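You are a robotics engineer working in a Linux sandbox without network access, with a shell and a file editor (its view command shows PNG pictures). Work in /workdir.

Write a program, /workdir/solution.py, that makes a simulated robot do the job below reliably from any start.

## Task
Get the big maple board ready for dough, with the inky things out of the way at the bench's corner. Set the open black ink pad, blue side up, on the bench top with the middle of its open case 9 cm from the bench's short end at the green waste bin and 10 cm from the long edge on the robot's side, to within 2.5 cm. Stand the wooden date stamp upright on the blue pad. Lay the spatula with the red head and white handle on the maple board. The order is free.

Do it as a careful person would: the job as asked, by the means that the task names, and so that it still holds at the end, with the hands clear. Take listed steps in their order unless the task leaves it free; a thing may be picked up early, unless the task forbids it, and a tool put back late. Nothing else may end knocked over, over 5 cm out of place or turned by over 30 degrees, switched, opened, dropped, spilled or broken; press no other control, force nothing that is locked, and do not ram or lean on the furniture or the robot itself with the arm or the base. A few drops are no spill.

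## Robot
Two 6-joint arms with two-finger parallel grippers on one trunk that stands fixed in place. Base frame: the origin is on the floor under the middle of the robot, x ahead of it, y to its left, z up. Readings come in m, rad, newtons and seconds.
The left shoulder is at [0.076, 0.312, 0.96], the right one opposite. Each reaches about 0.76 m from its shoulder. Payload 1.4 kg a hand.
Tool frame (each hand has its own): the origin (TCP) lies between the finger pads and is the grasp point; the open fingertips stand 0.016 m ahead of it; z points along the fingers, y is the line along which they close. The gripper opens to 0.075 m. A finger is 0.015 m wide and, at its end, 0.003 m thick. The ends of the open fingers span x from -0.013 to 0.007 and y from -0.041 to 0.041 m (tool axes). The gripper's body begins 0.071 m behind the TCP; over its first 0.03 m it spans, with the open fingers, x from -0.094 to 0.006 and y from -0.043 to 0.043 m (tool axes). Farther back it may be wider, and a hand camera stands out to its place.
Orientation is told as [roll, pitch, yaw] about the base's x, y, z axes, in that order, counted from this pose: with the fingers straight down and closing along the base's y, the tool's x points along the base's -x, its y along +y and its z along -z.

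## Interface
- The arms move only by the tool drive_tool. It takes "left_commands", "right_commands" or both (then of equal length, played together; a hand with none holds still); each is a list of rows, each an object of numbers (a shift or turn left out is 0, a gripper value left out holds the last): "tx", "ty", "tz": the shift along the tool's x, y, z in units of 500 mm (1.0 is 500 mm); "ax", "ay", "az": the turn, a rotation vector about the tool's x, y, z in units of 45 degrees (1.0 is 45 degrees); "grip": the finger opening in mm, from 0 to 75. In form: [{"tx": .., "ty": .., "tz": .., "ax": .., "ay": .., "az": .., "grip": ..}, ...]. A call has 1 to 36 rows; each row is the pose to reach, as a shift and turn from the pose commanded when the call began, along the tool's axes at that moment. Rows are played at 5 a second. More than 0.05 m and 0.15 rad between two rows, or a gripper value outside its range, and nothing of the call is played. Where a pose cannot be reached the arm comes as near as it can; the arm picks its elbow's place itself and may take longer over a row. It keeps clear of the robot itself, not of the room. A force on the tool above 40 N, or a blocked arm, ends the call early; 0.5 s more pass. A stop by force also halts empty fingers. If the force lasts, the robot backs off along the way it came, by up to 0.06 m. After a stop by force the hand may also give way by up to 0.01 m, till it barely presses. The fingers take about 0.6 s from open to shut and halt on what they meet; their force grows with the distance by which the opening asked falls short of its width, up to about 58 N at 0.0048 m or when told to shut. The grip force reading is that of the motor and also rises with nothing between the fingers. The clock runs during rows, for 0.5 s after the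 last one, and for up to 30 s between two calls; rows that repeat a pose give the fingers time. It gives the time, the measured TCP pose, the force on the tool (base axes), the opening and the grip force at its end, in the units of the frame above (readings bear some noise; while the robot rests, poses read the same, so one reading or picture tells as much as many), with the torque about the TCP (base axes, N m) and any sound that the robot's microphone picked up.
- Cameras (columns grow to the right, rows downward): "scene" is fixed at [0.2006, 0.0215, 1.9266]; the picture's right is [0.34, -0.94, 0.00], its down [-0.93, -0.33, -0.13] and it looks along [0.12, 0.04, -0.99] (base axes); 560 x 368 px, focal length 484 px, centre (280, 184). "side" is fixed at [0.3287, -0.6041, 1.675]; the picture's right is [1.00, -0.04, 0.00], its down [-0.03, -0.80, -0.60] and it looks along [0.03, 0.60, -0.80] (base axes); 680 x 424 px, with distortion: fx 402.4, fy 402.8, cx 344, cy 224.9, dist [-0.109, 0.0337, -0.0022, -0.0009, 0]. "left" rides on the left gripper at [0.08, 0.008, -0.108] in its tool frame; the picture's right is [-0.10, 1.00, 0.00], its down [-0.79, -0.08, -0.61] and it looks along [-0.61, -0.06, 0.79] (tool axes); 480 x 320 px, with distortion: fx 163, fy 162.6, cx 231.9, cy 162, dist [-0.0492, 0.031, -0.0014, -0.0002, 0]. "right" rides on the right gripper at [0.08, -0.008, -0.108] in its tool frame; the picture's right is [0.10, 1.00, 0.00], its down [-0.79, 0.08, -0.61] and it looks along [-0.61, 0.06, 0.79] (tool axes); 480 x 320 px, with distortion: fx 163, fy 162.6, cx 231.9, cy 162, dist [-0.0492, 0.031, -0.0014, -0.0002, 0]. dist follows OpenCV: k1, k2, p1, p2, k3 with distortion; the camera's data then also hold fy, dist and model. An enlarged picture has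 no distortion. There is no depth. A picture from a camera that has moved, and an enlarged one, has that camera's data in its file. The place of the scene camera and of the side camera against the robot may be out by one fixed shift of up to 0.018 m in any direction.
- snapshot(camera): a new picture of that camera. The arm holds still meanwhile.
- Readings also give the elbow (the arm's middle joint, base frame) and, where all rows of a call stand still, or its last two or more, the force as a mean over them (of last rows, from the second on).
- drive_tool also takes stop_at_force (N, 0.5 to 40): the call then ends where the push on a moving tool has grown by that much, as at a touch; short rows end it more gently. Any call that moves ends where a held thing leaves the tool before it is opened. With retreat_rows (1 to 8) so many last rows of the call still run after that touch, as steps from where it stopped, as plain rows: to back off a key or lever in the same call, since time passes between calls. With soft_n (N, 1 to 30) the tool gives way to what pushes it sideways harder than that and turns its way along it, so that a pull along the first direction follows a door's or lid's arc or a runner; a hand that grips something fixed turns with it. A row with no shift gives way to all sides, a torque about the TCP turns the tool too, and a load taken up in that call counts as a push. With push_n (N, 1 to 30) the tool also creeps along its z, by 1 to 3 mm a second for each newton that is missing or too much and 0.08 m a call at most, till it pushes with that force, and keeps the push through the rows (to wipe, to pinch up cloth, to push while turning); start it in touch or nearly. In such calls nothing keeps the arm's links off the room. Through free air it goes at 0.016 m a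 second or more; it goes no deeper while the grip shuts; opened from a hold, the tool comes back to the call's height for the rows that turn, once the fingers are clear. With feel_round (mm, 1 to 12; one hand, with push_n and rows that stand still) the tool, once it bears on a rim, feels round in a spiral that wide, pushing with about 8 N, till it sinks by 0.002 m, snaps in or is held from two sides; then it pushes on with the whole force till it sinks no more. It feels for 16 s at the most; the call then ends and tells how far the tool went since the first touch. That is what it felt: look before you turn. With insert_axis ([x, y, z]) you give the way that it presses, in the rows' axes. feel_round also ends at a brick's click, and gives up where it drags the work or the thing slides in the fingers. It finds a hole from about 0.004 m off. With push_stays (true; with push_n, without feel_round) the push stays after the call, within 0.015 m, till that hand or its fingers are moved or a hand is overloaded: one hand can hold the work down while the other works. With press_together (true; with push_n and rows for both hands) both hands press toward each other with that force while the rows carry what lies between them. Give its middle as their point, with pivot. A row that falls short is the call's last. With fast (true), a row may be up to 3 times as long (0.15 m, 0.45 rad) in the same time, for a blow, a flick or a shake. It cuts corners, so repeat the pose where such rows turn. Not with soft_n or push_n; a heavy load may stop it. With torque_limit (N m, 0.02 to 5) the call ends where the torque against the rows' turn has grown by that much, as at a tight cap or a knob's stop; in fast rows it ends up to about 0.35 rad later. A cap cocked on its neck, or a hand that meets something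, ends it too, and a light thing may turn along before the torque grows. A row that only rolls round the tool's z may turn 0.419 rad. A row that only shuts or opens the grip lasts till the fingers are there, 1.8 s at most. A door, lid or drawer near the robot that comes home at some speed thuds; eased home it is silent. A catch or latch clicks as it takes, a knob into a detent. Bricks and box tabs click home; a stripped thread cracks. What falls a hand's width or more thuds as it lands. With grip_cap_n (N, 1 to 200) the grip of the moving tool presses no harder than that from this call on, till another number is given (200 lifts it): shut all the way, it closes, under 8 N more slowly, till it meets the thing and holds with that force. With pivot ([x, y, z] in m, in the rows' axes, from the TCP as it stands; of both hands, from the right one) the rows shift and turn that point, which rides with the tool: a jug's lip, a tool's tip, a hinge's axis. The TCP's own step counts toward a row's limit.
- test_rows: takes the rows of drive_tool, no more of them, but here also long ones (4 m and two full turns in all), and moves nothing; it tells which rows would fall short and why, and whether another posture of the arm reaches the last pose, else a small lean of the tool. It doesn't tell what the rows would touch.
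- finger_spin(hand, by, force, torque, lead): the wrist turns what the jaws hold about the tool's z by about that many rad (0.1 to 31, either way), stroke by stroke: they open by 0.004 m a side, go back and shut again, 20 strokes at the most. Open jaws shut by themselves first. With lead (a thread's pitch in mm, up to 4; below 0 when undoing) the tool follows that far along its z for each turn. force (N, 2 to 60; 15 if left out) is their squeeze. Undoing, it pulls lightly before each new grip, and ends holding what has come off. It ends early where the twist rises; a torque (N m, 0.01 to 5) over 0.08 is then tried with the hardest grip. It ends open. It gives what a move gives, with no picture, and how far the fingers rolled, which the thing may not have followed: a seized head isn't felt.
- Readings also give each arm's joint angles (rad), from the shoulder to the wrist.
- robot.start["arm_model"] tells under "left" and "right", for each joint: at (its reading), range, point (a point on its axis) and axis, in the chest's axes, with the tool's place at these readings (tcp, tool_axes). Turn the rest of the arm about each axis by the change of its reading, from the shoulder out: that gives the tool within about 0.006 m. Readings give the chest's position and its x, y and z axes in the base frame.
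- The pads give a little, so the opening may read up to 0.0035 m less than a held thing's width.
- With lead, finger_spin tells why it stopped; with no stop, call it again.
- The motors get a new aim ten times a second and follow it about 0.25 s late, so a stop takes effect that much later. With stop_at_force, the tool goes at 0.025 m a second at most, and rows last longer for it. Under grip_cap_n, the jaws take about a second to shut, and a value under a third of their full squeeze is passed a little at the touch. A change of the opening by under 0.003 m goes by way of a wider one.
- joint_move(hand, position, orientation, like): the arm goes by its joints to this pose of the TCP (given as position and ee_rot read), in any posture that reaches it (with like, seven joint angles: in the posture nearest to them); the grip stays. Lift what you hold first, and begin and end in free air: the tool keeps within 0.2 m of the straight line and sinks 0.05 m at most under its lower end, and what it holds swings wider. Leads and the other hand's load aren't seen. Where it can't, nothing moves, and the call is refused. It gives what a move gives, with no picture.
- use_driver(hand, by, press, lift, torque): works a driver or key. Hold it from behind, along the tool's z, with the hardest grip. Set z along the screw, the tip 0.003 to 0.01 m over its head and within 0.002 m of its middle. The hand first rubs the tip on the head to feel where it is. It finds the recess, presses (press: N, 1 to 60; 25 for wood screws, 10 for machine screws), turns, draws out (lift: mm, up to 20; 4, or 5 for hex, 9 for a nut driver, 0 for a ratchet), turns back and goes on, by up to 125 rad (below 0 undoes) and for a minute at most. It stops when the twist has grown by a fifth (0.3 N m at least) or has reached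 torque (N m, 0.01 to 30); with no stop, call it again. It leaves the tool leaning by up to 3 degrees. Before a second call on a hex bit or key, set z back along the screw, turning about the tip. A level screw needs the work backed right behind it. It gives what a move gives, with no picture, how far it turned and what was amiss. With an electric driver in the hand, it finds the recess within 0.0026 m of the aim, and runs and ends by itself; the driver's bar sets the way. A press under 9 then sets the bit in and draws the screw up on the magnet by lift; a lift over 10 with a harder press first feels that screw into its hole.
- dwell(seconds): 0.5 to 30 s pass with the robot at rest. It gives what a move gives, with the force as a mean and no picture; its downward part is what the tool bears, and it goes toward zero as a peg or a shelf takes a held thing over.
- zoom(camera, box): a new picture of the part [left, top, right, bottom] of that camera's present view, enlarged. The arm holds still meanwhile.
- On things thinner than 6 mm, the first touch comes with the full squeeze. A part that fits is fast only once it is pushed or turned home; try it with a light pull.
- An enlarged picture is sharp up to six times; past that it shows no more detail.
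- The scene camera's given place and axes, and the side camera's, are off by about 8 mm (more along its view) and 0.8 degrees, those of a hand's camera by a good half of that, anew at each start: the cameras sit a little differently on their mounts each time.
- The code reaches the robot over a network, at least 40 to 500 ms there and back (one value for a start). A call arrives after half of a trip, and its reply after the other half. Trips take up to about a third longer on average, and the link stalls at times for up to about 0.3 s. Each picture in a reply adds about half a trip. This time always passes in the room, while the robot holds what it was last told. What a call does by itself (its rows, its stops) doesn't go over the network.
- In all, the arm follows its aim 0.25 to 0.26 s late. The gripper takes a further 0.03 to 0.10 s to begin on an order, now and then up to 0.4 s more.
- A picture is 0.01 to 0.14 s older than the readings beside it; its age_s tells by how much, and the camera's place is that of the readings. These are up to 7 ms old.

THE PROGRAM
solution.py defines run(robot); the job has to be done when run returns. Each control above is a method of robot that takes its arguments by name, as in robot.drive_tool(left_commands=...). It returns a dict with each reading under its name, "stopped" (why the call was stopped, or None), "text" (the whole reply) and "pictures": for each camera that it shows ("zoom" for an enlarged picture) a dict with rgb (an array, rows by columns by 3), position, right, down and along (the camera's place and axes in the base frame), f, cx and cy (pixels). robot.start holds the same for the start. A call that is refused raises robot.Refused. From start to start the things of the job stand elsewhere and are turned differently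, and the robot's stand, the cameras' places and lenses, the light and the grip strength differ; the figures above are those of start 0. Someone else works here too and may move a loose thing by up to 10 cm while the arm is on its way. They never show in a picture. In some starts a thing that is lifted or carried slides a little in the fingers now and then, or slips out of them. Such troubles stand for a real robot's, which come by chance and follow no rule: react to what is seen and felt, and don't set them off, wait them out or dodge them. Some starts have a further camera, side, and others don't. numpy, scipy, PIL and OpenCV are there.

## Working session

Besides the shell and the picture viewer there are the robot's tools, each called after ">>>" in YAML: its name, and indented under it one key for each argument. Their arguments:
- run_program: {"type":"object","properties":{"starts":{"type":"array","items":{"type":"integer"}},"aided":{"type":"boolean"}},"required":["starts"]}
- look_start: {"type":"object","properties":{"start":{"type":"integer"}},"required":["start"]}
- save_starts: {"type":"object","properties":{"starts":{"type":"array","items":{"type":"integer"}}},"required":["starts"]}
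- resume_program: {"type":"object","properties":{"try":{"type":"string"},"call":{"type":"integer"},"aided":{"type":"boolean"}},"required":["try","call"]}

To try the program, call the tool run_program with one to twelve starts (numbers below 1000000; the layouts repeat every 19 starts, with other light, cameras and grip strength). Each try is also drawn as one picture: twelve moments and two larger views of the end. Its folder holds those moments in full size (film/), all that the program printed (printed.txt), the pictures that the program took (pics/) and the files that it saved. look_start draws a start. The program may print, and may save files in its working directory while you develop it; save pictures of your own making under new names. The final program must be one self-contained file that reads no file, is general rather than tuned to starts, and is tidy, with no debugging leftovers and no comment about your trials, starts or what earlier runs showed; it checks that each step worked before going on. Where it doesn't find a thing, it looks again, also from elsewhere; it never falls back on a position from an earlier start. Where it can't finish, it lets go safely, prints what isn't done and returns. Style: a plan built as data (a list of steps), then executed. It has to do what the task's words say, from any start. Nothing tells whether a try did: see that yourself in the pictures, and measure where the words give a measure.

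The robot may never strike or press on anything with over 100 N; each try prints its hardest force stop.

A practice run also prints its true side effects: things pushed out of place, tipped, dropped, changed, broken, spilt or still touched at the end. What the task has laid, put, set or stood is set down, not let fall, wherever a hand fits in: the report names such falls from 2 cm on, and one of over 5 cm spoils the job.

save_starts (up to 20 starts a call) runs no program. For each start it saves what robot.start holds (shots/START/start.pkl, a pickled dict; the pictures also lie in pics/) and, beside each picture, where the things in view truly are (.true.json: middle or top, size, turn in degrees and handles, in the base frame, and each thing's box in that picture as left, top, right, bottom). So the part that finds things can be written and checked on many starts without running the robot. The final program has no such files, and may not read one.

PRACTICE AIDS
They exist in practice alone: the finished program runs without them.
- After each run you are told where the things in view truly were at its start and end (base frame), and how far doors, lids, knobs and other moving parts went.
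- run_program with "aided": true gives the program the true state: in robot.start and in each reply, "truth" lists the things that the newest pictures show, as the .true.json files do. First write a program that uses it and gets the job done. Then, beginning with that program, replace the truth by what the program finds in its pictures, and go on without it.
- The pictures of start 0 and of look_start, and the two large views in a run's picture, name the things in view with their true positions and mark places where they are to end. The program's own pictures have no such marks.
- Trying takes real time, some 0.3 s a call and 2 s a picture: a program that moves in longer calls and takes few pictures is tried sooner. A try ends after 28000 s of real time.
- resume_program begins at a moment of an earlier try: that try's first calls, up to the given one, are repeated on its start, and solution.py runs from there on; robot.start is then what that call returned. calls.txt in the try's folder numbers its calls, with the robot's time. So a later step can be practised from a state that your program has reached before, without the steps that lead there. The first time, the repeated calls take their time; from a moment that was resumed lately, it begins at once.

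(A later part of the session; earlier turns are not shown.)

```bash
cd /workdir && wc -l src/*.py && cat src/a_geometry.py src/b_vision.py
```

```text
  133 src/a_geometry.py
  242 src/b_vision.py
  153 src/c_finders.py
  199 src/d_arm.py
  151 src/e_planner.py
  345 src/f_worker.py
   84 src/g_plan.py
 1307 total
"""Clears the maple board: ink pad to the bench's corner, stamp onto the pad, spatula onto the board.

The fixed cameras tell roughly where things are. Each grasp and set-down is then steered by the hand's
own camera, which fits the thing's known outline to the picture. The job itself is the list PLAN.
Poses are 4 x 4 matrices in the base frame; lengths are in metres and angles in radians.
"""
import functools
import itertools
from collections import namedtuple

import cv2
import numpy as np
from scipy.spatial.transform import Rotation

DEG = np.pi / 180
UP = np.array([0.0, 0.0, 1.0])

# Sizes of the furniture and of the things.
BENCH_HEIGHT, BENCH_THICKNESS = 0.88, 0.044
BOARD_SIZE = np.array([0.288, 0.53, 0.03])
BOARD_TOP = BENCH_HEIGHT + BOARD_SIZE[2]
FELT_MIDDLE = np.array([0.036, 0.0, 0.014])
FELT_SIZE = np.array([0.058, 0.096])
KNOB_MIDDLE = np.array([0.0, 0.0, 0.062])
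HEAD_MIDDLE = np.array([0.081, 0.0, 0.008])
HEAD_SIZE = np.array([0.05, 0.034])

# The task's measure: the pad's middle from the bench's long edge and from its short end.
PAD_GOAL = np.array([0.10, 0.09, 0.0])


class Trouble(Exception):
    """A step did not go as planned; the hands are cleared and it is looked at anew."""


# ---------------------------------------------------------------- poses

def turn(axis, angle):
    c, s = np.cos(angle), np.sin(angle)
    i, j = {"x": (1, 2), "y": (2, 0), "z": (0, 1)}[axis]
    matrix = np.eye(3)
    matrix[i, i], matrix[i, j], matrix[j, i], matrix[j, j] = c, -s, s, c
    return matrix


def pose(place=(0, 0, 0), axes=np.eye(3)):
    matrix = np.eye(4)
    matrix[:3, :3], matrix[:3, 3] = axes, place
    return matrix


def level(place, yaw):
    return pose(place, turn("z", yaw))


def place_of(frame):
    return frame[:3, 3].copy()


def yaw_of(frame):
    return np.arctan2(frame[1, 0] - frame[0, 1], frame[0, 0] + frame[1, 1])


def tilt_of(frame):
    return np.arccos(np.clip(frame[2, 2], -1, 1))


def levelled(frame, pivot=np.zeros(3)):
    return level(apply(frame, pivot), yaw_of(frame)) @ pose(-pivot)


def shifted(frame, shift):
    return pose(frame[:3, 3] + shift, frame[:3, :3])


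def inverse(frame):
    return pose(-frame[:3, :3].T @ frame[:3, 3], frame[:3, :3].T)


def apply(frame, points):
    return np.asarray(points) @ frame[:3, :3].T + frame[:3, 3]


def difference(a, b):
    """Shift and rotation vector, in base axes, that lead from pose a to pose b."""
    return np.r_[b[:3, 3] - a[:3, 3], Rotation.from_matrix(b[:3, :3] @ a[:3, :3].T).as_rotvec()]


def moved(frame, change):
    return pose(frame[:3, 3] + change[:3], Rotation.from_rotvec(change[3:]).as_matrix() @ frame[:3, :3])


def apart(a, b, shift, angle):
    """How many steps of that shift and angle lie between two poses."""
    change = difference(a, b)
    return max(norm(change[:3]) / shift, norm(change[3:]) / angle)


def line(a, b, step):
    count = max(int(np.ceil(apart(a, b, step, 4 * step))), 1)
    return [moved(a, difference(a, b) * k / count) for k in range(1, count + 1)]


def at_height(frame, height):
    return shifted(frame, UP * (height - frame[2, 3]))


def wrap(angle, period=2 * np.pi):
    return (angle + period / 2) % period - period / 2


def norm(vector):
    return np.linalg.norm(vector, axis=-1)


def unit(vector):
    return vector / (norm(vector)[..., None] + 1e-12)


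def box(xs, ys, zs):
    return np.array(list(itertools.product(xs, ys, zs)), float)


def bevelled(xs, ys, zs, bevel):
    spans = np.array([xs, ys, zs], float)
    return np.vstack([box(*(spans + np.outer(1 - face, [bevel, -bevel]))) for face in np.eye(3)])


def lathe(*rings):
    angles = np.arange(20) * np.pi / 10
    return np.array([(r * np.cos(a), r * np.sin(a), z) for z, r in rings for a in angles])


# ---------------------------------------------------------------- pictures

def blur(image, sigma):
    return cv2.GaussianBlur(image, (0, 0), sigma)


def sample(image, pixels, outside=0):
    """The image's values at an array of (column, row) places."""
    flat = np.clip(pixels, -9999, 9999).astype(np.float32).reshape(len(pixels), -1, 2)
    values = cv2.remap(image, flat, None, cv2.INTER_LINEAR, borderValue=outside)
    return values.reshape(pixels.shape[:-1] + image.shape[2:])


class View:
    """A picture without distortion, its camera's pose and the pixels that are of no use."""

    def __init__(self, rgb, camera, focal, centre, blind):
        self.rgb, self.camera, self.focal, self.centre, self.blind = rgb, camera, focal, centre, blind
        self.eye = place_of(camera)
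        red, green, blue = np.moveaxis(np.log(rgb.astype(np.float32) + 20), 2, 0)
        self.light = blur((red + green + blue) / 3, 0.8)
        self.red = blur(red - green, 1.2)
        self.yellow = blur(green - blue, 1.2)
        self.tones = np.dstack([self.light, 2.5 * self.red, 2.5 * self.yellow])
        gx, gy = (cv2.Sobel(self.tones, -1, *order, scale=0.125) for order in ((1, 0), (0, 1)))
        xx, yy, xy = (gx * gx).sum(2), (gy * gy).sum(2), (gx * gy).sum(2)
        # Edge directions as doubled angles: nearly of length 1 on clear edges, 0 on plain areas.
        self.edges = np.dstack([xx - yy, 2 * xy]) * ((1 - blind) / (xx + yy + 0.03 ** 2))[..., None]

    @classmethod
    def of(cls, picture, camera=None):
        rgb, focal = np.ascontiguousarray(picture["rgb"], np.uint8), picture["f"]
        centre = np.array([picture["cx"], picture["cy"]])
        seen = np.ones(rgb.shape[:2], np.float32)
        if picture.get("dist") is not None:
            lens = np.array([[focal, 0, centre[0]], [0, picture.get("fy", focal), centre[1]], [0, 0, 1]])
            plain = np.array([[focal, 0, centre[0]], [0, focal, centre[1]], [0, 0, 1]])
            rgb, seen = (cv2.undistort(image, lens, np.array(picture["dist"], float), None, plain)
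                         for image in (rgb, seen))
        if camera is None:
            camera = pose(picture["position"], np.column_stack([picture[key] for key in ("right", "down", "along")]))
        return cls(rgb, camera, focal, centre, 1 - cv2.erode(seen, np.ones((5, 5)), borderValue=0))

    def shrunk(self, factor):
        if factor > 0.9:
            return self
        rgb, blind = (cv2.resize(image, None, fx=factor, fy=factor, interpolation=cv2.INTER_AREA)
                      for image in (self.rgb, self.blind))
        return View(rgb, self.camera, self.focal * factor, (self.centre + 0.5) * factor - 0.5, blind)

    def depth(self, points):
        return (points - self.eye) @ self.camera[:3, 2]

    def project(self, points):
        local = (points - self.eye) @ self.camera[:3, :3]
        return self.focal * local[..., :2] / np.maximum(local[..., 2:], 1e-4) + self.centre

    def slopes(self, points):
        """How the pixels of the points change with their places (N x 2 x 3)."""
        flat = (self.project(points) - self.centre) / self.focal
        axes = self.camera[:3, :3].T
        return (axes[:2] - flat[..., None] * axes[2]) * (self.focal / self.depth(points))[:, None, None]

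    def rays(self, pixels):
        flat = (np.asarray(pixels) - self.centre) / self.focal
        return flat @ self.camera[:3, :2].T + self.camera[:3, 2]

    def on_plane(self, pixels, height):
        rays = self.rays(pixels)
        return self.eye + rays * (height - self.eye[2]) / np.minimum(rays[..., 2:], -1e-3)

    def shows(self, points):
        return sample(self.blind, self.project(points), 1) < 0.3

    def without(self, parts, margin):
        """The same view, blind where convex parts (arrays of corners) stand in the way."""
        mask = np.zeros(self.blind.shape, np.uint8)
        for part in parts:
            hull = cv2.convexHull(np.clip(self.project(part), -9999, 9999).astype(np.int32))
            width = 2 * margin * self.focal / max(self.depth(part).mean(), 0.05)
            cv2.fillConvexPoly(mask, hull, 1)
            cv2.polylines(mask, [hull], True, 1, int(width) + 3)
        return View(self.rgb, self.camera, self.focal, self.centre, np.maximum(self.blind, mask))


# ---------------------------------------------------------------- fitting outlines

Found = namedtuple("Found", "pose score share")
NOTHING = Found(np.eye(4), 0.0, 0.0)


def merit(found):
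    return found.score * min(found.share + 0.4, 1)


def best_of(found):
    return max(found, key=merit, default=NOTHING)


class Shape:
    """A thing as convex parts. covers[i] lists the parts that hide the outline of part i."""

    def __init__(self, parts, covers, spacing, grain):
        self.parts, self.covers, self.spacing, self.grain = parts, covers, spacing, grain
        self.corners = np.vstack(parts)
        self.low, self.high = self.corners.min(0), self.corners.max(0)
        self.middle = (self.low + self.high) / 2
        self.foot = box(*np.linspace(self.low, self.high, 7).T[:2], [0])

    def placed(self, frame):
        return [apply(frame, part) for part in self.parts]

    def outline(self, frame, view):
        """Points on the outline as the view's camera sees it, and their outward normals in the picture."""
        eye = apply(inverse(frame), view.eye)
        rims = [self.rim(part, eye) for part in self.parts]
        points, normals = [], []
        for (corners, planes), covers in zip(rims, self.covers):
            sides = np.roll(corners, -1, 0) - corners
            ends = np.cumsum(norm(sides))
            along = np.arange(self.spacing / 2, ends[-1], self.spacing)
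            side = np.searchsorted(ends, along)
            dots = corners[side] + sides[side] * (1 - (ends[side] - along) / norm(sides)[side])[:, None]
            free = np.ones(len(dots), bool)
            for other in covers:
                free &= ((dots - eye) @ rims[other][1].T).max(1) > 0.0008
            points.append(dots[free])
            normals.append(planes[side][free])
        normals = np.vstack(normals) @ frame[:3, :3].T @ view.camera[:3, :2]
        return apply(frame, np.vstack(points)), unit(normals)

    @staticmethod
    def rim(part, eye):
        """The corners of a convex part's outline and the planes from the eye through its sides."""
        axis = unit(np.clip(eye, part.min(0), part.max(0)) - eye + 1e-6)
        first = np.cross(axis, np.eye(3)[np.argmin(abs(axis))])
        rays = part - eye
        flat = rays @ np.column_stack([first, np.cross(axis, first)]) / (rays @ axis)[:, None]
        hull = rays[cv2.convexHull(flat.astype(np.float32), returnPoints=False)[:, 0]]
        return hull + eye, unit(np.cross(np.roll(hull, -1, 0), hull))


def doubled(normals):
    return np.column_stack([normals[:, 0] ** 2 - normals[:, 1] ** 2, 2 * normals[:, 0] * normals[:, 1]])


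def rate(view, shape, frame):
    """How well the outline lies on edges of the picture, and which share of it can be seen."""
    points, normals = shape.outline(frame, view)
    seen = view.shows(points)
    if seen.sum() < 8:
        return Found(frame, 0.0, 0.0)
    pixels = view.project(points[seen])[:, None] + normals[seen, None] * np.array([[-1.0], [0.0], [1.0]])
    agreement = (sample(view.edges, pixels) * doubled(normals[seen])[:, None]).sum(2).max(1)
    return Found(frame, float(agreement.mean()), float(seen.mean()))


def refine(view, shape, frame, doubt, reaches=(4, 3, 2, 1.5, 1, 1)):
    """Pulls the outline onto the nearest edges. doubt: how far each of the pose's six values may be off."""
    middle = pose(shape.middle)
    first = now = frame @ middle
    stiffness = np.diag(1 / np.square(doubt))
    grain = shape.grain * view.focal / max(view.depth(place_of(now)), 0.08)
    for reach in reaches:
        points, normals = shape.outline(now @ inverse(middle), view)
        seen = view.shows(points)
        if seen.sum() < 8:
            break
        points, normals = points[seen], normals[seen]
        span = int(np.clip(reach * grain, 2, 30)) + 1
        offsets = np.arange(-span - 1, span + 1.1, 0.5)
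        pixels = view.project(points)[:, None] + normals[:, None] * offsets[:, None]
        aside = normals[:, None, ::-1] * [1.5, -1.5]
        tones = sum(sample(view.tones, pixels + k * aside) for k in (-1, 0, 1)) / 3
        strength = norm(tones[:, 4:] - tones[:, :-4]) * (sample(view.blind, pixels[:, 2:-2], 1) < 0.3)
        best = np.argmax(strength * np.exp(-(offsets[2:-2] / span) ** 2), 1)
        misses, strength = offsets[2:-2][best], strength[np.arange(len(best)), best]
        pulls = np.einsum("ni,nij->nj", normals, view.slopes(points))
        jacobian = np.hstack([pulls, np.cross(points - place_of(now), pulls)])
        change, trust = np.zeros(6), strength ** 2 / (strength ** 2 + 0.06 ** 2) / (0.7 * span) ** 2
        for scale in (span, span / 2, span / 4, span / 4):
            weighted = jacobian.T * trust / (1 + ((misses - jacobian @ change) / scale) ** 2) ** 2
            change = np.linalg.solve(weighted @ jacobian + stiffness,
                                     weighted @ misses + stiffness @ difference(now, first))
        now = moved(now, change)
    return rate(view, shape, now @ inverse(middle))


def search(view, shape, guesses, radius, doubt, keep=6):
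    """Slides the outline of each guessed pose over the picture; gives the best matches, refined."""
    middles = np.array([apply(guess, shape.middle) for guess in guesses])
    small = view.shrunk(max(np.median(view.depth(middles)), 0.08) / (view.focal * shape.grain))
    edges = blur(small.edges, 1.3)
    steps = np.arange(-int(radius / shape.grain / 2), int(radius / shape.grain / 2) + 1)
    grid = np.stack(np.meshgrid(steps, steps), -1).reshape(-1, 2) * 2 * shape.grain
    grid, spread, matches = grid[norm(grid) <= radius], np.diag(np.square(doubt[:3])), []
    for guess, middle in zip(guesses, middles):
        if view.depth(middle) < 0.04:
            continue
        points, normals = shape.outline(guess, small)
        slides = grid * small.focal / small.depth(middle)
        values = sample(edges, small.project(points)[:, None] + slides)
        scores = np.einsum("nsk,nk->s", values, doubled(normals)) / len(points)
        slope = small.slopes(middle[None])[0]
        shift = spread @ slope.T @ np.linalg.solve(slope @ spread @ slope.T, slides[np.argmax(scores)])
        matches.append((scores.max(), shifted(guess, shift)))
    matches.sort(key=lambda match: -match[0])
    found = [refine(view, shape, frame, doubt) for _, frame in matches[:keep]]
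    return sorted(found, key=merit, reverse=True)


def doubts(across, height, tilt, yaw):
    return np.array([across, across, height, tilt * DEG, tilt * DEG, yaw * DEG])


# How far a thing may be from where it is expected: seen by a fixed camera, seen by a hand, held in a hand.
RESTING = doubts(0.03, 0.0005, 0.1, 10)
LOOSE = doubts(0.02, 0.015, 1.5, 10)
HELD = doubts(0.004, 0.004, 2, 3)

PAD = Shape([box((-0.072, 0), (-0.055, 0.055), (0, 0.008)), box((0, 0.072), (-0.055, 0.055), (0, 0.016)),
             box((0.007, 0.065), (-0.048, 0.048), (0.0135, 0.014))], [[1], [0], []], 0.006, 0.0018)
STAMP = Shape([bevelled((-0.031, 0.031), (-0.015, 0.015), (0.0022, 0.0182), 0.002),
               lathe((0.0182, 0.009), (0.0363, 0.0069)),
               lathe((0.0363, 0.0069), (0.055, 0.0144), (0.06, 0.0159), (0.065, 0.0157), (0.07, 0.014),
                     (0.074, 0.0102), (0.078, 0.0005))], [[1, 2], [2], [1]], 0.003, 0.0012)
SPATULA = Shape([np.vstack([box((0.051, 0.101), (-0.018, 0.018), heights), box([0.1205], [0], heights)])
                 for heights in ((0, 0.008), (0.0075, 0.008))]
                + [box((-0.1205, 0.051), (-0.008, 0.008), (0, 0.008))], [[2], [], [1]], 0.004, 0.0015)


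def fingertips(gap):
    """The ends of both fingers as the hand's camera sees them, in the tool's frame."""
    wedge = np.array([(4, 0.5, 16), (4, 2.9, 16), (4, 5.7, 1), (4, -4.3, 1)]) / 1000
    return Shape([(wedge + [0, gap / 2, 0]) * [1, side, 1] for side in (-1, 1)], [[], []], 0.0008, 0.0005)


def gripper(gap):
    """The parts of the gripper that stand in its camera's way, in the tool's frame."""
    finger = np.vstack([box((0, 0.006), (0, 0.003), [0.016]), box((-0.075, -0.012), (0, 0.026), [-0.06])])
    body = box((-0.094, -0.012), (-0.03 - gap / 2, 0.03 + gap / 2), (-0.14, -0.056))
    return [(finger + [0, gap / 2, 0]) * [1, side, 1] for side in (-1, 1)] + [body]
```

```bash
cd /workdir && cat src/c_finders.py src/d_arm.py
```

```text
# ---------------------------------------------------------------- finding things in one view

def blobs(view, mask, height, least_area):
    """Middles of the largest patches of a mask, taken to lie at that height within the arms' range."""
    count, labels, stats, _ = cv2.connectedComponentsWithStats((mask & (view.blind < 0.3)).astype(np.uint8))
    middles = []
    for label in 1 + np.argsort(-stats[1:count, cv2.CC_STAT_AREA])[:8]:
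        points = view.on_plane(np.argwhere(labels == label)[:, ::-1], height)
        area = cv2.contourArea(cv2.convexHull(points[:, :2].astype(np.float32)))
        if area > least_area and norm(points.mean(0)[:2]) < 1.0:
            middles.append(points.mean(0))
    return middles[:3]


def is_blue(view):
    return view.yellow < -0.2


def is_red(view):
    return (view.red > 0.3) & (view.red - view.yellow > 0.35)


def find_by_colour(view, shape, mask, spot, size, support, doubt, step):
    """Finds a flat thing by its coloured spot; support tells the height of the surface at a place."""
    found, patch = [], spot + box(*np.outer(size, np.linspace(-0.4, 0.4, 5)), [0])
    for rough in blobs(view, mask, BOARD_TOP, 0.0005):
        guesses = []
        for yaw in np.arange(0, 360, step) * DEG:
            offset = turn("z", yaw) @ spot
            place = view.on_plane(view.project(rough), support(rough - offset) + spot[2])
            guesses.append(level(place - offset, yaw))
        found += [one for one in search(view, shape, guesses, 0.03, doubt)
                  if sample(mask.astype(np.float32), view.project(apply(one.pose, patch))).mean() > 0.2]
    return best_of(found)


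def find_pad(view, support, doubt, places):
    return find_by_colour(view, PAD, is_blue(view), FELT_MIDDLE, FELT_SIZE, support, doubt, 10)


def find_spatula(view, support, doubt, places):
    return find_by_colour(view, SPATULA, is_red(view), HEAD_MIDDLE, HEAD_SIZE, support, doubt, 3)


def find_stamp(view, support, doubt, places):
    """The stamp has the colour of the wood it stands on, so its outline is tried around each of the places."""
    found = []
    for place in places[view.shows(places)]:
        guesses = [level(place, yaw) for yaw in np.arange(0, 180, 15) * DEG]
        found += search(view, STAMP, guesses, 0.07, doubt, keep=2)
    return best_of(found)


def squareness(view, axes, spread):
    """The small turn of the camera that makes the straight edges of bench, board and room run along the axes.
    spread is that turn's covariance before the picture; the turn is given with its covariance after it."""
    lines = cv2.createLineSegmentDetector().detect(cv2.cvtColor(view.rgb, cv2.COLOR_RGB2GRAY))[0]
    if lines is None:
        return np.zeros(3), spread
    ends = lines.reshape(-1, 2, 2)
    ends = ends[(norm(ends[:, 1] - ends[:, 0]) > 18) & (sample(view.blind, ends.mean(1), 1) < 0.3)]
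    lengths, rays = norm(ends[:, 1] - ends[:, 0])[:, None], unit(view.rays(ends))
    planes = unit(np.cross(rays[:, 0], rays[:, 1]))
    scatter = (0.5 + 15 / lengths * np.sqrt(1 - (rays.mean(1) @ axes) ** 2)) * DEG
    grid = box(*[np.linspace(-3.5, 3.5, 29)] * 3)
    grid = grid[norm(grid) < 3.6]
    turns = grid @ np.linalg.cholesky(spread).T
    misses = (planes @ axes + np.tensordot(turns, np.cross(planes[:, None], axes.T), (1, 2))) / scatter
    odds = ((lengths / 20) ** 2 * DEG / scatter * np.exp(-misses ** 2 / 2)).sum(2)
    evidence = (np.log1p(odds).sum(1) - norm(grid) ** 2) / 2
    weights = np.exp(evidence - evidence.max())
    return np.average(turns, 0, weights), np.cov(turns.T, aweights=weights, bias=True)


def ground_plan(view, frame, half, cell):
    """A square of the frame's plane as seen from above: its points, their tones and where they are seen."""
    steps = np.arange(-half, half, cell)
    points = apply(frame, np.stack(np.meshgrid(steps, steps, [0.0], indexing="ij"), -1)[:, :, 0])
    return points, sample(view.tones, view.project(points)), view.shows(points)


def window_mean(image, rows, columns):
    """For each cell, the image's mean over a window given by its offsets (from, to) from that cell."""
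    pad = int(np.abs([rows, columns]).max()) + 1
    sums = cv2.integral(np.pad(image.astype(np.float64), pad))
    height, width = image.shape

    def corner(row, column):
        return sums[pad + row:pad + row + height, pad + column:pad + column + width]

    total = corner(rows[1], columns[1]) - corner(rows[0], columns[1]) - corner(rows[1], columns[0])
    return (total + corner(rows[0], columns[0])) / (np.ptp(rows) * np.ptp(columns))


def woodiness(tones, wood, floor):
    """From 0 on the floor and the robot to 1 on the warmer wood; wood and floor mark areas mostly of each."""
    redness = tones[..., 1] / 2.5
    limits = [np.median(redness[area]) + offset for area, offset in ((wood, -0.06), (floor, 0.045)) if area.any()]
    return np.clip((redness - min(limits, default=0.04)) / 0.03 + 0.5, 0, 1)


def straightness(tones, seen, axis, faint):
    """Near 1 on edges that lie across that axis of a ground plan, and a low guess where nothing is seen."""
    across, along = (np.square(np.gradient(tones, axis=k)).sum(2) for k in (axis, 1 - axis))
    edge = cv2.dilate((across - along) / (across + along + faint ** 2), np.ones((3, 1)[::1 - 2 * axis]))
    return np.where(cv2.erode(seen.astype(np.uint8), np.ones((5, 5))), edge, 0.2)


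def find_board(view, near):
    """The board is the rectangle of its size with four edges, plain wood within and the bench around it."""
    cell, found = 0.002, []
    deep, wide = np.round(BOARD_SIZE[:2] / 2 / cell).astype(int)
    for yaw in np.arange(-8, 8.1) * DEG:
        points, tones, seen = ground_plan(view, level([near[0], near[1], BOARD_TOP], yaw), 0.62, cell)
        likely = seen & (norm(points[..., :2] - near[:2]) < 0.16)
        if not likely.any():
            return NOTHING
        off_bench = seen * (1 - woodiness(tones, likely, seen & (points[..., 0] < near[0] - 0.25)))
        strange = seen * np.clip(norm((tones - np.median(tones[likely], 0)) / [0.5, 0.2, 0.25]) - 1, 0, 1)
        score = 0.0
        for axis, order, along, reach in ((0, 1, (-wide, wide), deep), (1, -1, (-deep, deep), wide)):
            edge = straightness(tones, seen, axis, 0.03)
            for sign in (-1, 1):
                line, within, beyond = ((sorted(sign * (reach + np.array(band))), along)[::order]
                                        for band in ((0, 1), (-14, -3), (4, 9)))
                clear = (1 - window_mean(off_bench, *beyond) ** 2) * (1 - window_mean(strange, *within)) ** 2
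                score = score + np.sqrt(np.clip(window_mean(edge, *line) * clear, 0, 1)) / 4
        score *= 1 - window_mean(strange, (-deep, deep), (-wide, wide))
        best = np.unravel_index(np.argmax(score), score.shape)
        found.append(Found(level(points[best], yaw), float(score[best]), 1.0))
    return best_of(found)


def find_corner(view, near, length):
    """The bench's near right corner: wood lies ahead and to the left of it, and ends at two straight edges."""
    cell, found = 0.002, []
    along = (0, int(length / cell))
    for yaw in np.arange(-8, 8.1) * DEG:
        points, tones, seen = ground_plan(view, level([near[0], near[1], BENCH_HEIGHT], yaw), 0.2 + length, cell)
        ahead = points[..., :2] - near[:2]
        wood = woodiness(tones, seen & (norm(ahead - 0.12) < 0.1), seen & (norm(ahead - [-0.12, 0.1]) < 0.12))
        score = 1.0
        for axis, order in ((0, 1), (1, -1)):
            line, *bands = ((band, along)[::order] for band in ((0, 1), (0, 40), (-15, -2)))
            within, beyond = (window_mean((wood - 0.5) * seen, *band) / (window_mean(seen, *band) + 0.05)
                              for band in bands)
            edge = window_mean(straightness(tones, seen, axis, 0.08), *line)
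            score = score * np.sqrt(np.clip(within - beyond, 0, 1) * np.clip(edge, 0, 1))
        best = np.unravel_index(np.argmax(blur(score, 1)), score.shape)
        # Seen from beyond an edge, the wood ends at the lower rim of the bench top.
        inward = np.maximum(points[best] - view.eye, 0) * BENCH_THICKNESS / (view.eye[2] - BENCH_HEIGHT)
        found.append(Found(level(points[best] + inward, yaw), float(np.sqrt(score[best])), 1.0))
    return best_of(found)


# ---------------------------------------------------------------- cameras and arms

class Camera:
    """One of the robot's cameras; pose is where it is now taken to be."""

    def __init__(self, robot, name):
        self.robot, self.name = robot, name
        self.first = View.of(robot.start["pictures"][name])
        self.pose = self.first.camera

    def view(self):
        return View.of(self.robot.snapshot(camera=self.name)["pictures"][self.name], self.pose)

    def close_up(self, place, radius):
        local, size = apply(inverse(self.pose), place), np.array(self.first.blind.shape[::-1])
        half = np.minimum(size * radius * self.first.focal / local[2] / size[1], size / 2)
        middle = np.clip(self.first.focal * local[:2] / local[2] + self.first.centre, half, size - half)
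        reply = self.robot.zoom(camera=self.name, box=np.r_[middle - half, middle + half].astype(int).tolist())
        return View.of(reply["pictures"]["zoom"], self.pose)


DOWN = np.diag([-1.0, 1.0, -1.0])
FINGERTIP = np.array([0.004, 0.0, 0.016])
WIDE_OPEN = 0.075
SHOULDER, UPPER_ARM, FOREARM, WRIST = 0.02, 0.264, np.hypot(0.245, 0.06), 0.074
ELBOW_KINK, FULL_SPAN = np.arctan2(0.06, 0.245), 0.509
HAND = np.array([0.044, 0.0, 0.1663])
JOINT_LIMITS = np.array([[-2.55, -1.5, 0.1, -1.52, -1.4, -2.04], [2.55, 2.0, 2.9, 1.52, 1.4, 2.04]])
SAFE_HEIGHT = 1.05


def attitude(heading, lean, roll=0.0):
    """The tool's axes when the fingers lean from straight down toward that heading."""
    return turn("z", heading) @ turn("y", -lean) @ turn("z", roll) @ DOWN


class Arm:
    """Moves one arm. Its methods take true poses, which differ from the motors' readings by correction."""

    def __init__(self, robot, name):
        self.robot, self.name, self.side = robot, name, 1 if name == "left" else -1
        self.base = np.array([0.06, 0.3 * self.side, 0.96])
        self.correction, self.trim = np.zeros(6), np.zeros(6)
        self.bench_axes, self.spread = np.eye(3), np.eye(3) * (4 * DEG) ** 2
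        self.opening, self.parked = WIDE_OPEN, False
        self.load, self.grip = None, None
        self.read(robot.start)
        self.command = self.reading
        self.camera = Camera(robot, name)
        self.mount = inverse(self.reading) @ self.camera.pose

    def read(self, reply):
        axes = Rotation.from_euler("xyz", reply[f"{self.name}_ee_rot"]).as_matrix() @ DOWN
        self.reading, self.gap = pose(reply[f"{self.name}_position"], axes), reply[f"{self.name}_finger_gap"]

    @property
    def pose(self):
        return moved(self.reading, self.correction)

    def joints(self, frame):
        """The joint angles nearest to a pose as the motors reckon it, and how far it is from their limits."""
        wrist = apply(frame, -HAND) - self.base
        swing = np.arctan2(wrist[1], wrist[0])
        axes = turn("z", -swing) @ frame[:3, :3]
        pitch, aside = np.arctan2(-axes[2, 2], axes[0, 2]), np.arcsin(0.999999 * axes[1, 2])
        out, up = np.hypot(*wrist[:2]) - SHOULDER - WRIST * np.cos(pitch), wrist[2] + WRIST * np.sin(pitch)
        span = min(max(np.hypot(out, up), 0.1), FULL_SPAN)
        bend = np.arccos((span ** 2 - UPPER_ARM ** 2 - FOREARM ** 2) / (2 * UPPER_ARM * FOREARM))
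        shoulder = np.arctan2(out, up) - np.arctan2(FOREARM * np.sin(bend), UPPER_ARM + FOREARM * np.cos(bend))
        rest = (turn("y", pitch) @ turn("z", aside)).T @ axes
        angles = np.array([swing, shoulder, bend + ELBOW_KINK, pitch - shoulder - bend - ELBOW_KINK + np.pi / 2,
                           aside, np.arctan2(rest[2, 1], rest[1, 1])])
        reserve = min(*(angles - JOINT_LIMITS[0]), *(JOINT_LIMITS[1] - angles), 6 * (FULL_SPAN - np.hypot(out, up)))
        return np.clip(angles, *JOINT_LIMITS), reserve

    def tool_at(self, angles):
        swing, shoulder, elbow, wrist, aside, roll = angles
        forearm, pitch = shoulder + elbow - ELBOW_KINK, shoulder + elbow + wrist - np.pi / 2
        out = SHOULDER + UPPER_ARM * np.sin(shoulder) + FOREARM * np.sin(forearm) + WRIST * np.cos(pitch)
        up = UPPER_ARM * np.cos(shoulder) + FOREARM * np.cos(forearm) - WRIST * np.sin(pitch)
        axes = turn("z", swing) @ turn("y", pitch) @ turn("z", aside) @ turn("x", roll) @ turn("y", np.pi / 2)
        return pose(self.base + turn("z", swing) @ [out, 0, up] + axes @ HAND, axes)

    def reserve(self, frame):
        return self.joints(moved(frame, -self.correction))[1]

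    def bearing(self, frame):
        return np.arctan2(frame[1, 3] - self.base[1], frame[0, 3] - self.base[0])

    def within_reach(self, frame):
        """The pose itself, or where that is too far, one that leans outward and is drawn in."""
        outward = turn("z", self.bearing(frame))[:, 0]
        others = [moved(frame, k * np.r_[-0.003 * outward, np.cross(outward, UP) * DEG]) for k in range(30)]
        return max(others, key=lambda other: min(self.reserve(other), 0.03))

    def play(self, postures):
        """Drives through lists of joint angles, one row each."""
        frames, units = [self.tool_at(angles) for angles in postures], np.repeat([0.5, 45 * DEG], 3)
        for first in range(0, len(frames), 36):
            part = frames[first:first + 36]
            changes = [difference(np.eye(4), inverse(self.command) @ frame) / units for frame in part]
            rows = [dict(zip(("tx", "ty", "tz", "ax", "ay", "az"), change.tolist()), grip=1000 * float(self.opening))
                    for change in changes]
            reply = self.robot.drive_tool(**{f"{self.name}_commands": rows})
            self.read(reply)
            self.command, self.parked = self.reading if reply["stopped"] else part[-1], False
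            if reply["stopped"]:
                raise Trouble(f"the {self.name} arm stopped: {reply['stopped']}")

    def follow(self, frames, step):
        """Goes in straight lines through the poses, by so much a row."""
        way = [self.command]
        for frame in frames:
            way += line(way[-1], moved(moved(frame, -self.correction), self.trim), step)
        self.play([self.joints(frame)[0] for frame in way[1:] + way[-1:]])

    def go(self, target, step=0.015, within=None):
        """Goes straight to the pose; given within, it makes up for sag and friction till it is that near."""
        self.follow([target], step)
        for _ in range(4 if within else 0):
            if apart(self.pose, target, within, 12 * within) < 1:
                break
            self.adjust(0.9 * difference(self.pose, target))
            self.follow([target], step)

    def adjust(self, change):
        limit = np.repeat([0.02, 0.08], 3)
        self.trim = np.clip(self.trim + change, -limit, limit)

    def swing(self, *targets):
        """Goes through the poses by turning all joints evenly."""
        way, self.trim = [self.joints(self.command)[0]], np.zeros(6)
        for target in targets:
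            angles = self.joints(moved(target, -self.correction))[0]
            fine = [self.tool_at(between) for between in np.linspace(way[-1], angles, 21)]
            rows = 20 * max(apart(a, b, 0.04, 0.135) for a, b in zip(fine, fine[1:]))
            way += list(np.linspace(way[-1], angles, int(rows) + 2)[1:])
        self.play(way[1:] + way[-1:])

    def set_fingers(self, opening):
        self.opening = opening
        self.play([self.joints(self.command)[0]] * 4)

    def touch_down(self, target, beyond):
        """Sinks toward the pose, at most so far beyond it; tells whether the tool was held up, and then eases off."""
        height = min(self.pose[2, 3] - 0.007, target[2, 3] + 0.012)
        self.go(at_height(target, height), 0.005)
        free_lag = self.pose[2, 3] - height
        while self.pose[2, 3] - height < free_lag + 0.006:
            if self.pose[2, 3] < target[2, 3] - beyond:
                return False
            height -= 0.004
            self.adjust(0.4 * difference(self.pose, target) * [1, 1, 0, 0, 0, 0])
            self.go(at_height(target, height), 0.005)
        self.go(at_height(target, self.pose[2, 3] - free_lag - 0.002), 0.005)
        return True

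    def rise(self, height=SAFE_HEIGHT):
        """Straight up off the surface, then on to a height where the hand clears everything."""
        if self.pose[2, 3] < height - 0.015:
            clear = at_height(self.pose, min(self.pose[2, 3] + 0.05, height))
            self.follow([self.within_reach(clear), self.within_reach(at_height(clear, height))], 0.02)

    def drawn_in(self, bearing):
        return pose(self.base + turn("z", bearing) @ [0.26, 0, 0.11], attitude(bearing, 22 * DEG))

    def park(self, bearing=110 * DEG):
        self.rise()
        self.swing(self.drawn_in(self.bearing(self.pose)), self.drawn_in(self.side * bearing))
        self.parked = True

    def past_fingers(self, view):
        view = View(view.rgb, self.pose @ self.mount, view.focal, view.centre, view.blind)
        return view.without([apply(self.pose, part) for part in gripper(self.gap)], 0.0015)

    def view(self):
        """What the hand's camera sees. The straight edges in it also tell how the hand is truly turned."""
        drift = min(0.7 + apart(self.camera.pose, self.pose @ self.mount, 0.15, 0.7), 2) * DEG
        view = self.past_fingers(self.camera.view())
        change, self.spread = squareness(view, self.bench_axes, self.spread + np.eye(3) * drift ** 2)
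        self.correction[3:] += change
        self.camera.pose = self.pose @ self.mount
        return self.past_fingers(view)

    def close_up(self, place, radius):
        self.camera.pose = self.pose @ self.mount
        return self.past_fingers(self.camera.close_up(place, radius))

    def find_fingers(self):
        """Tells from where the fingertips show how the camera sits on the hand."""
        tips, self.camera.pose = fingertips(self.gap), self.mount
        view = self.camera.close_up(tips.middle, 0.044)
        guesses = [pose(k * view.camera[:3, 2]) for k in np.linspace(-0.012, 0.012, 7)]
        found = best_of(search(view, tips, guesses, 0.013, doubts(0.005, 0.005, 0.5, 0.5)))
        if found.score > 0.55:
            self.mount = shifted(self.mount, tips.middle - apply(found.pose, tips.middle))
        return found.score > 0.55
```

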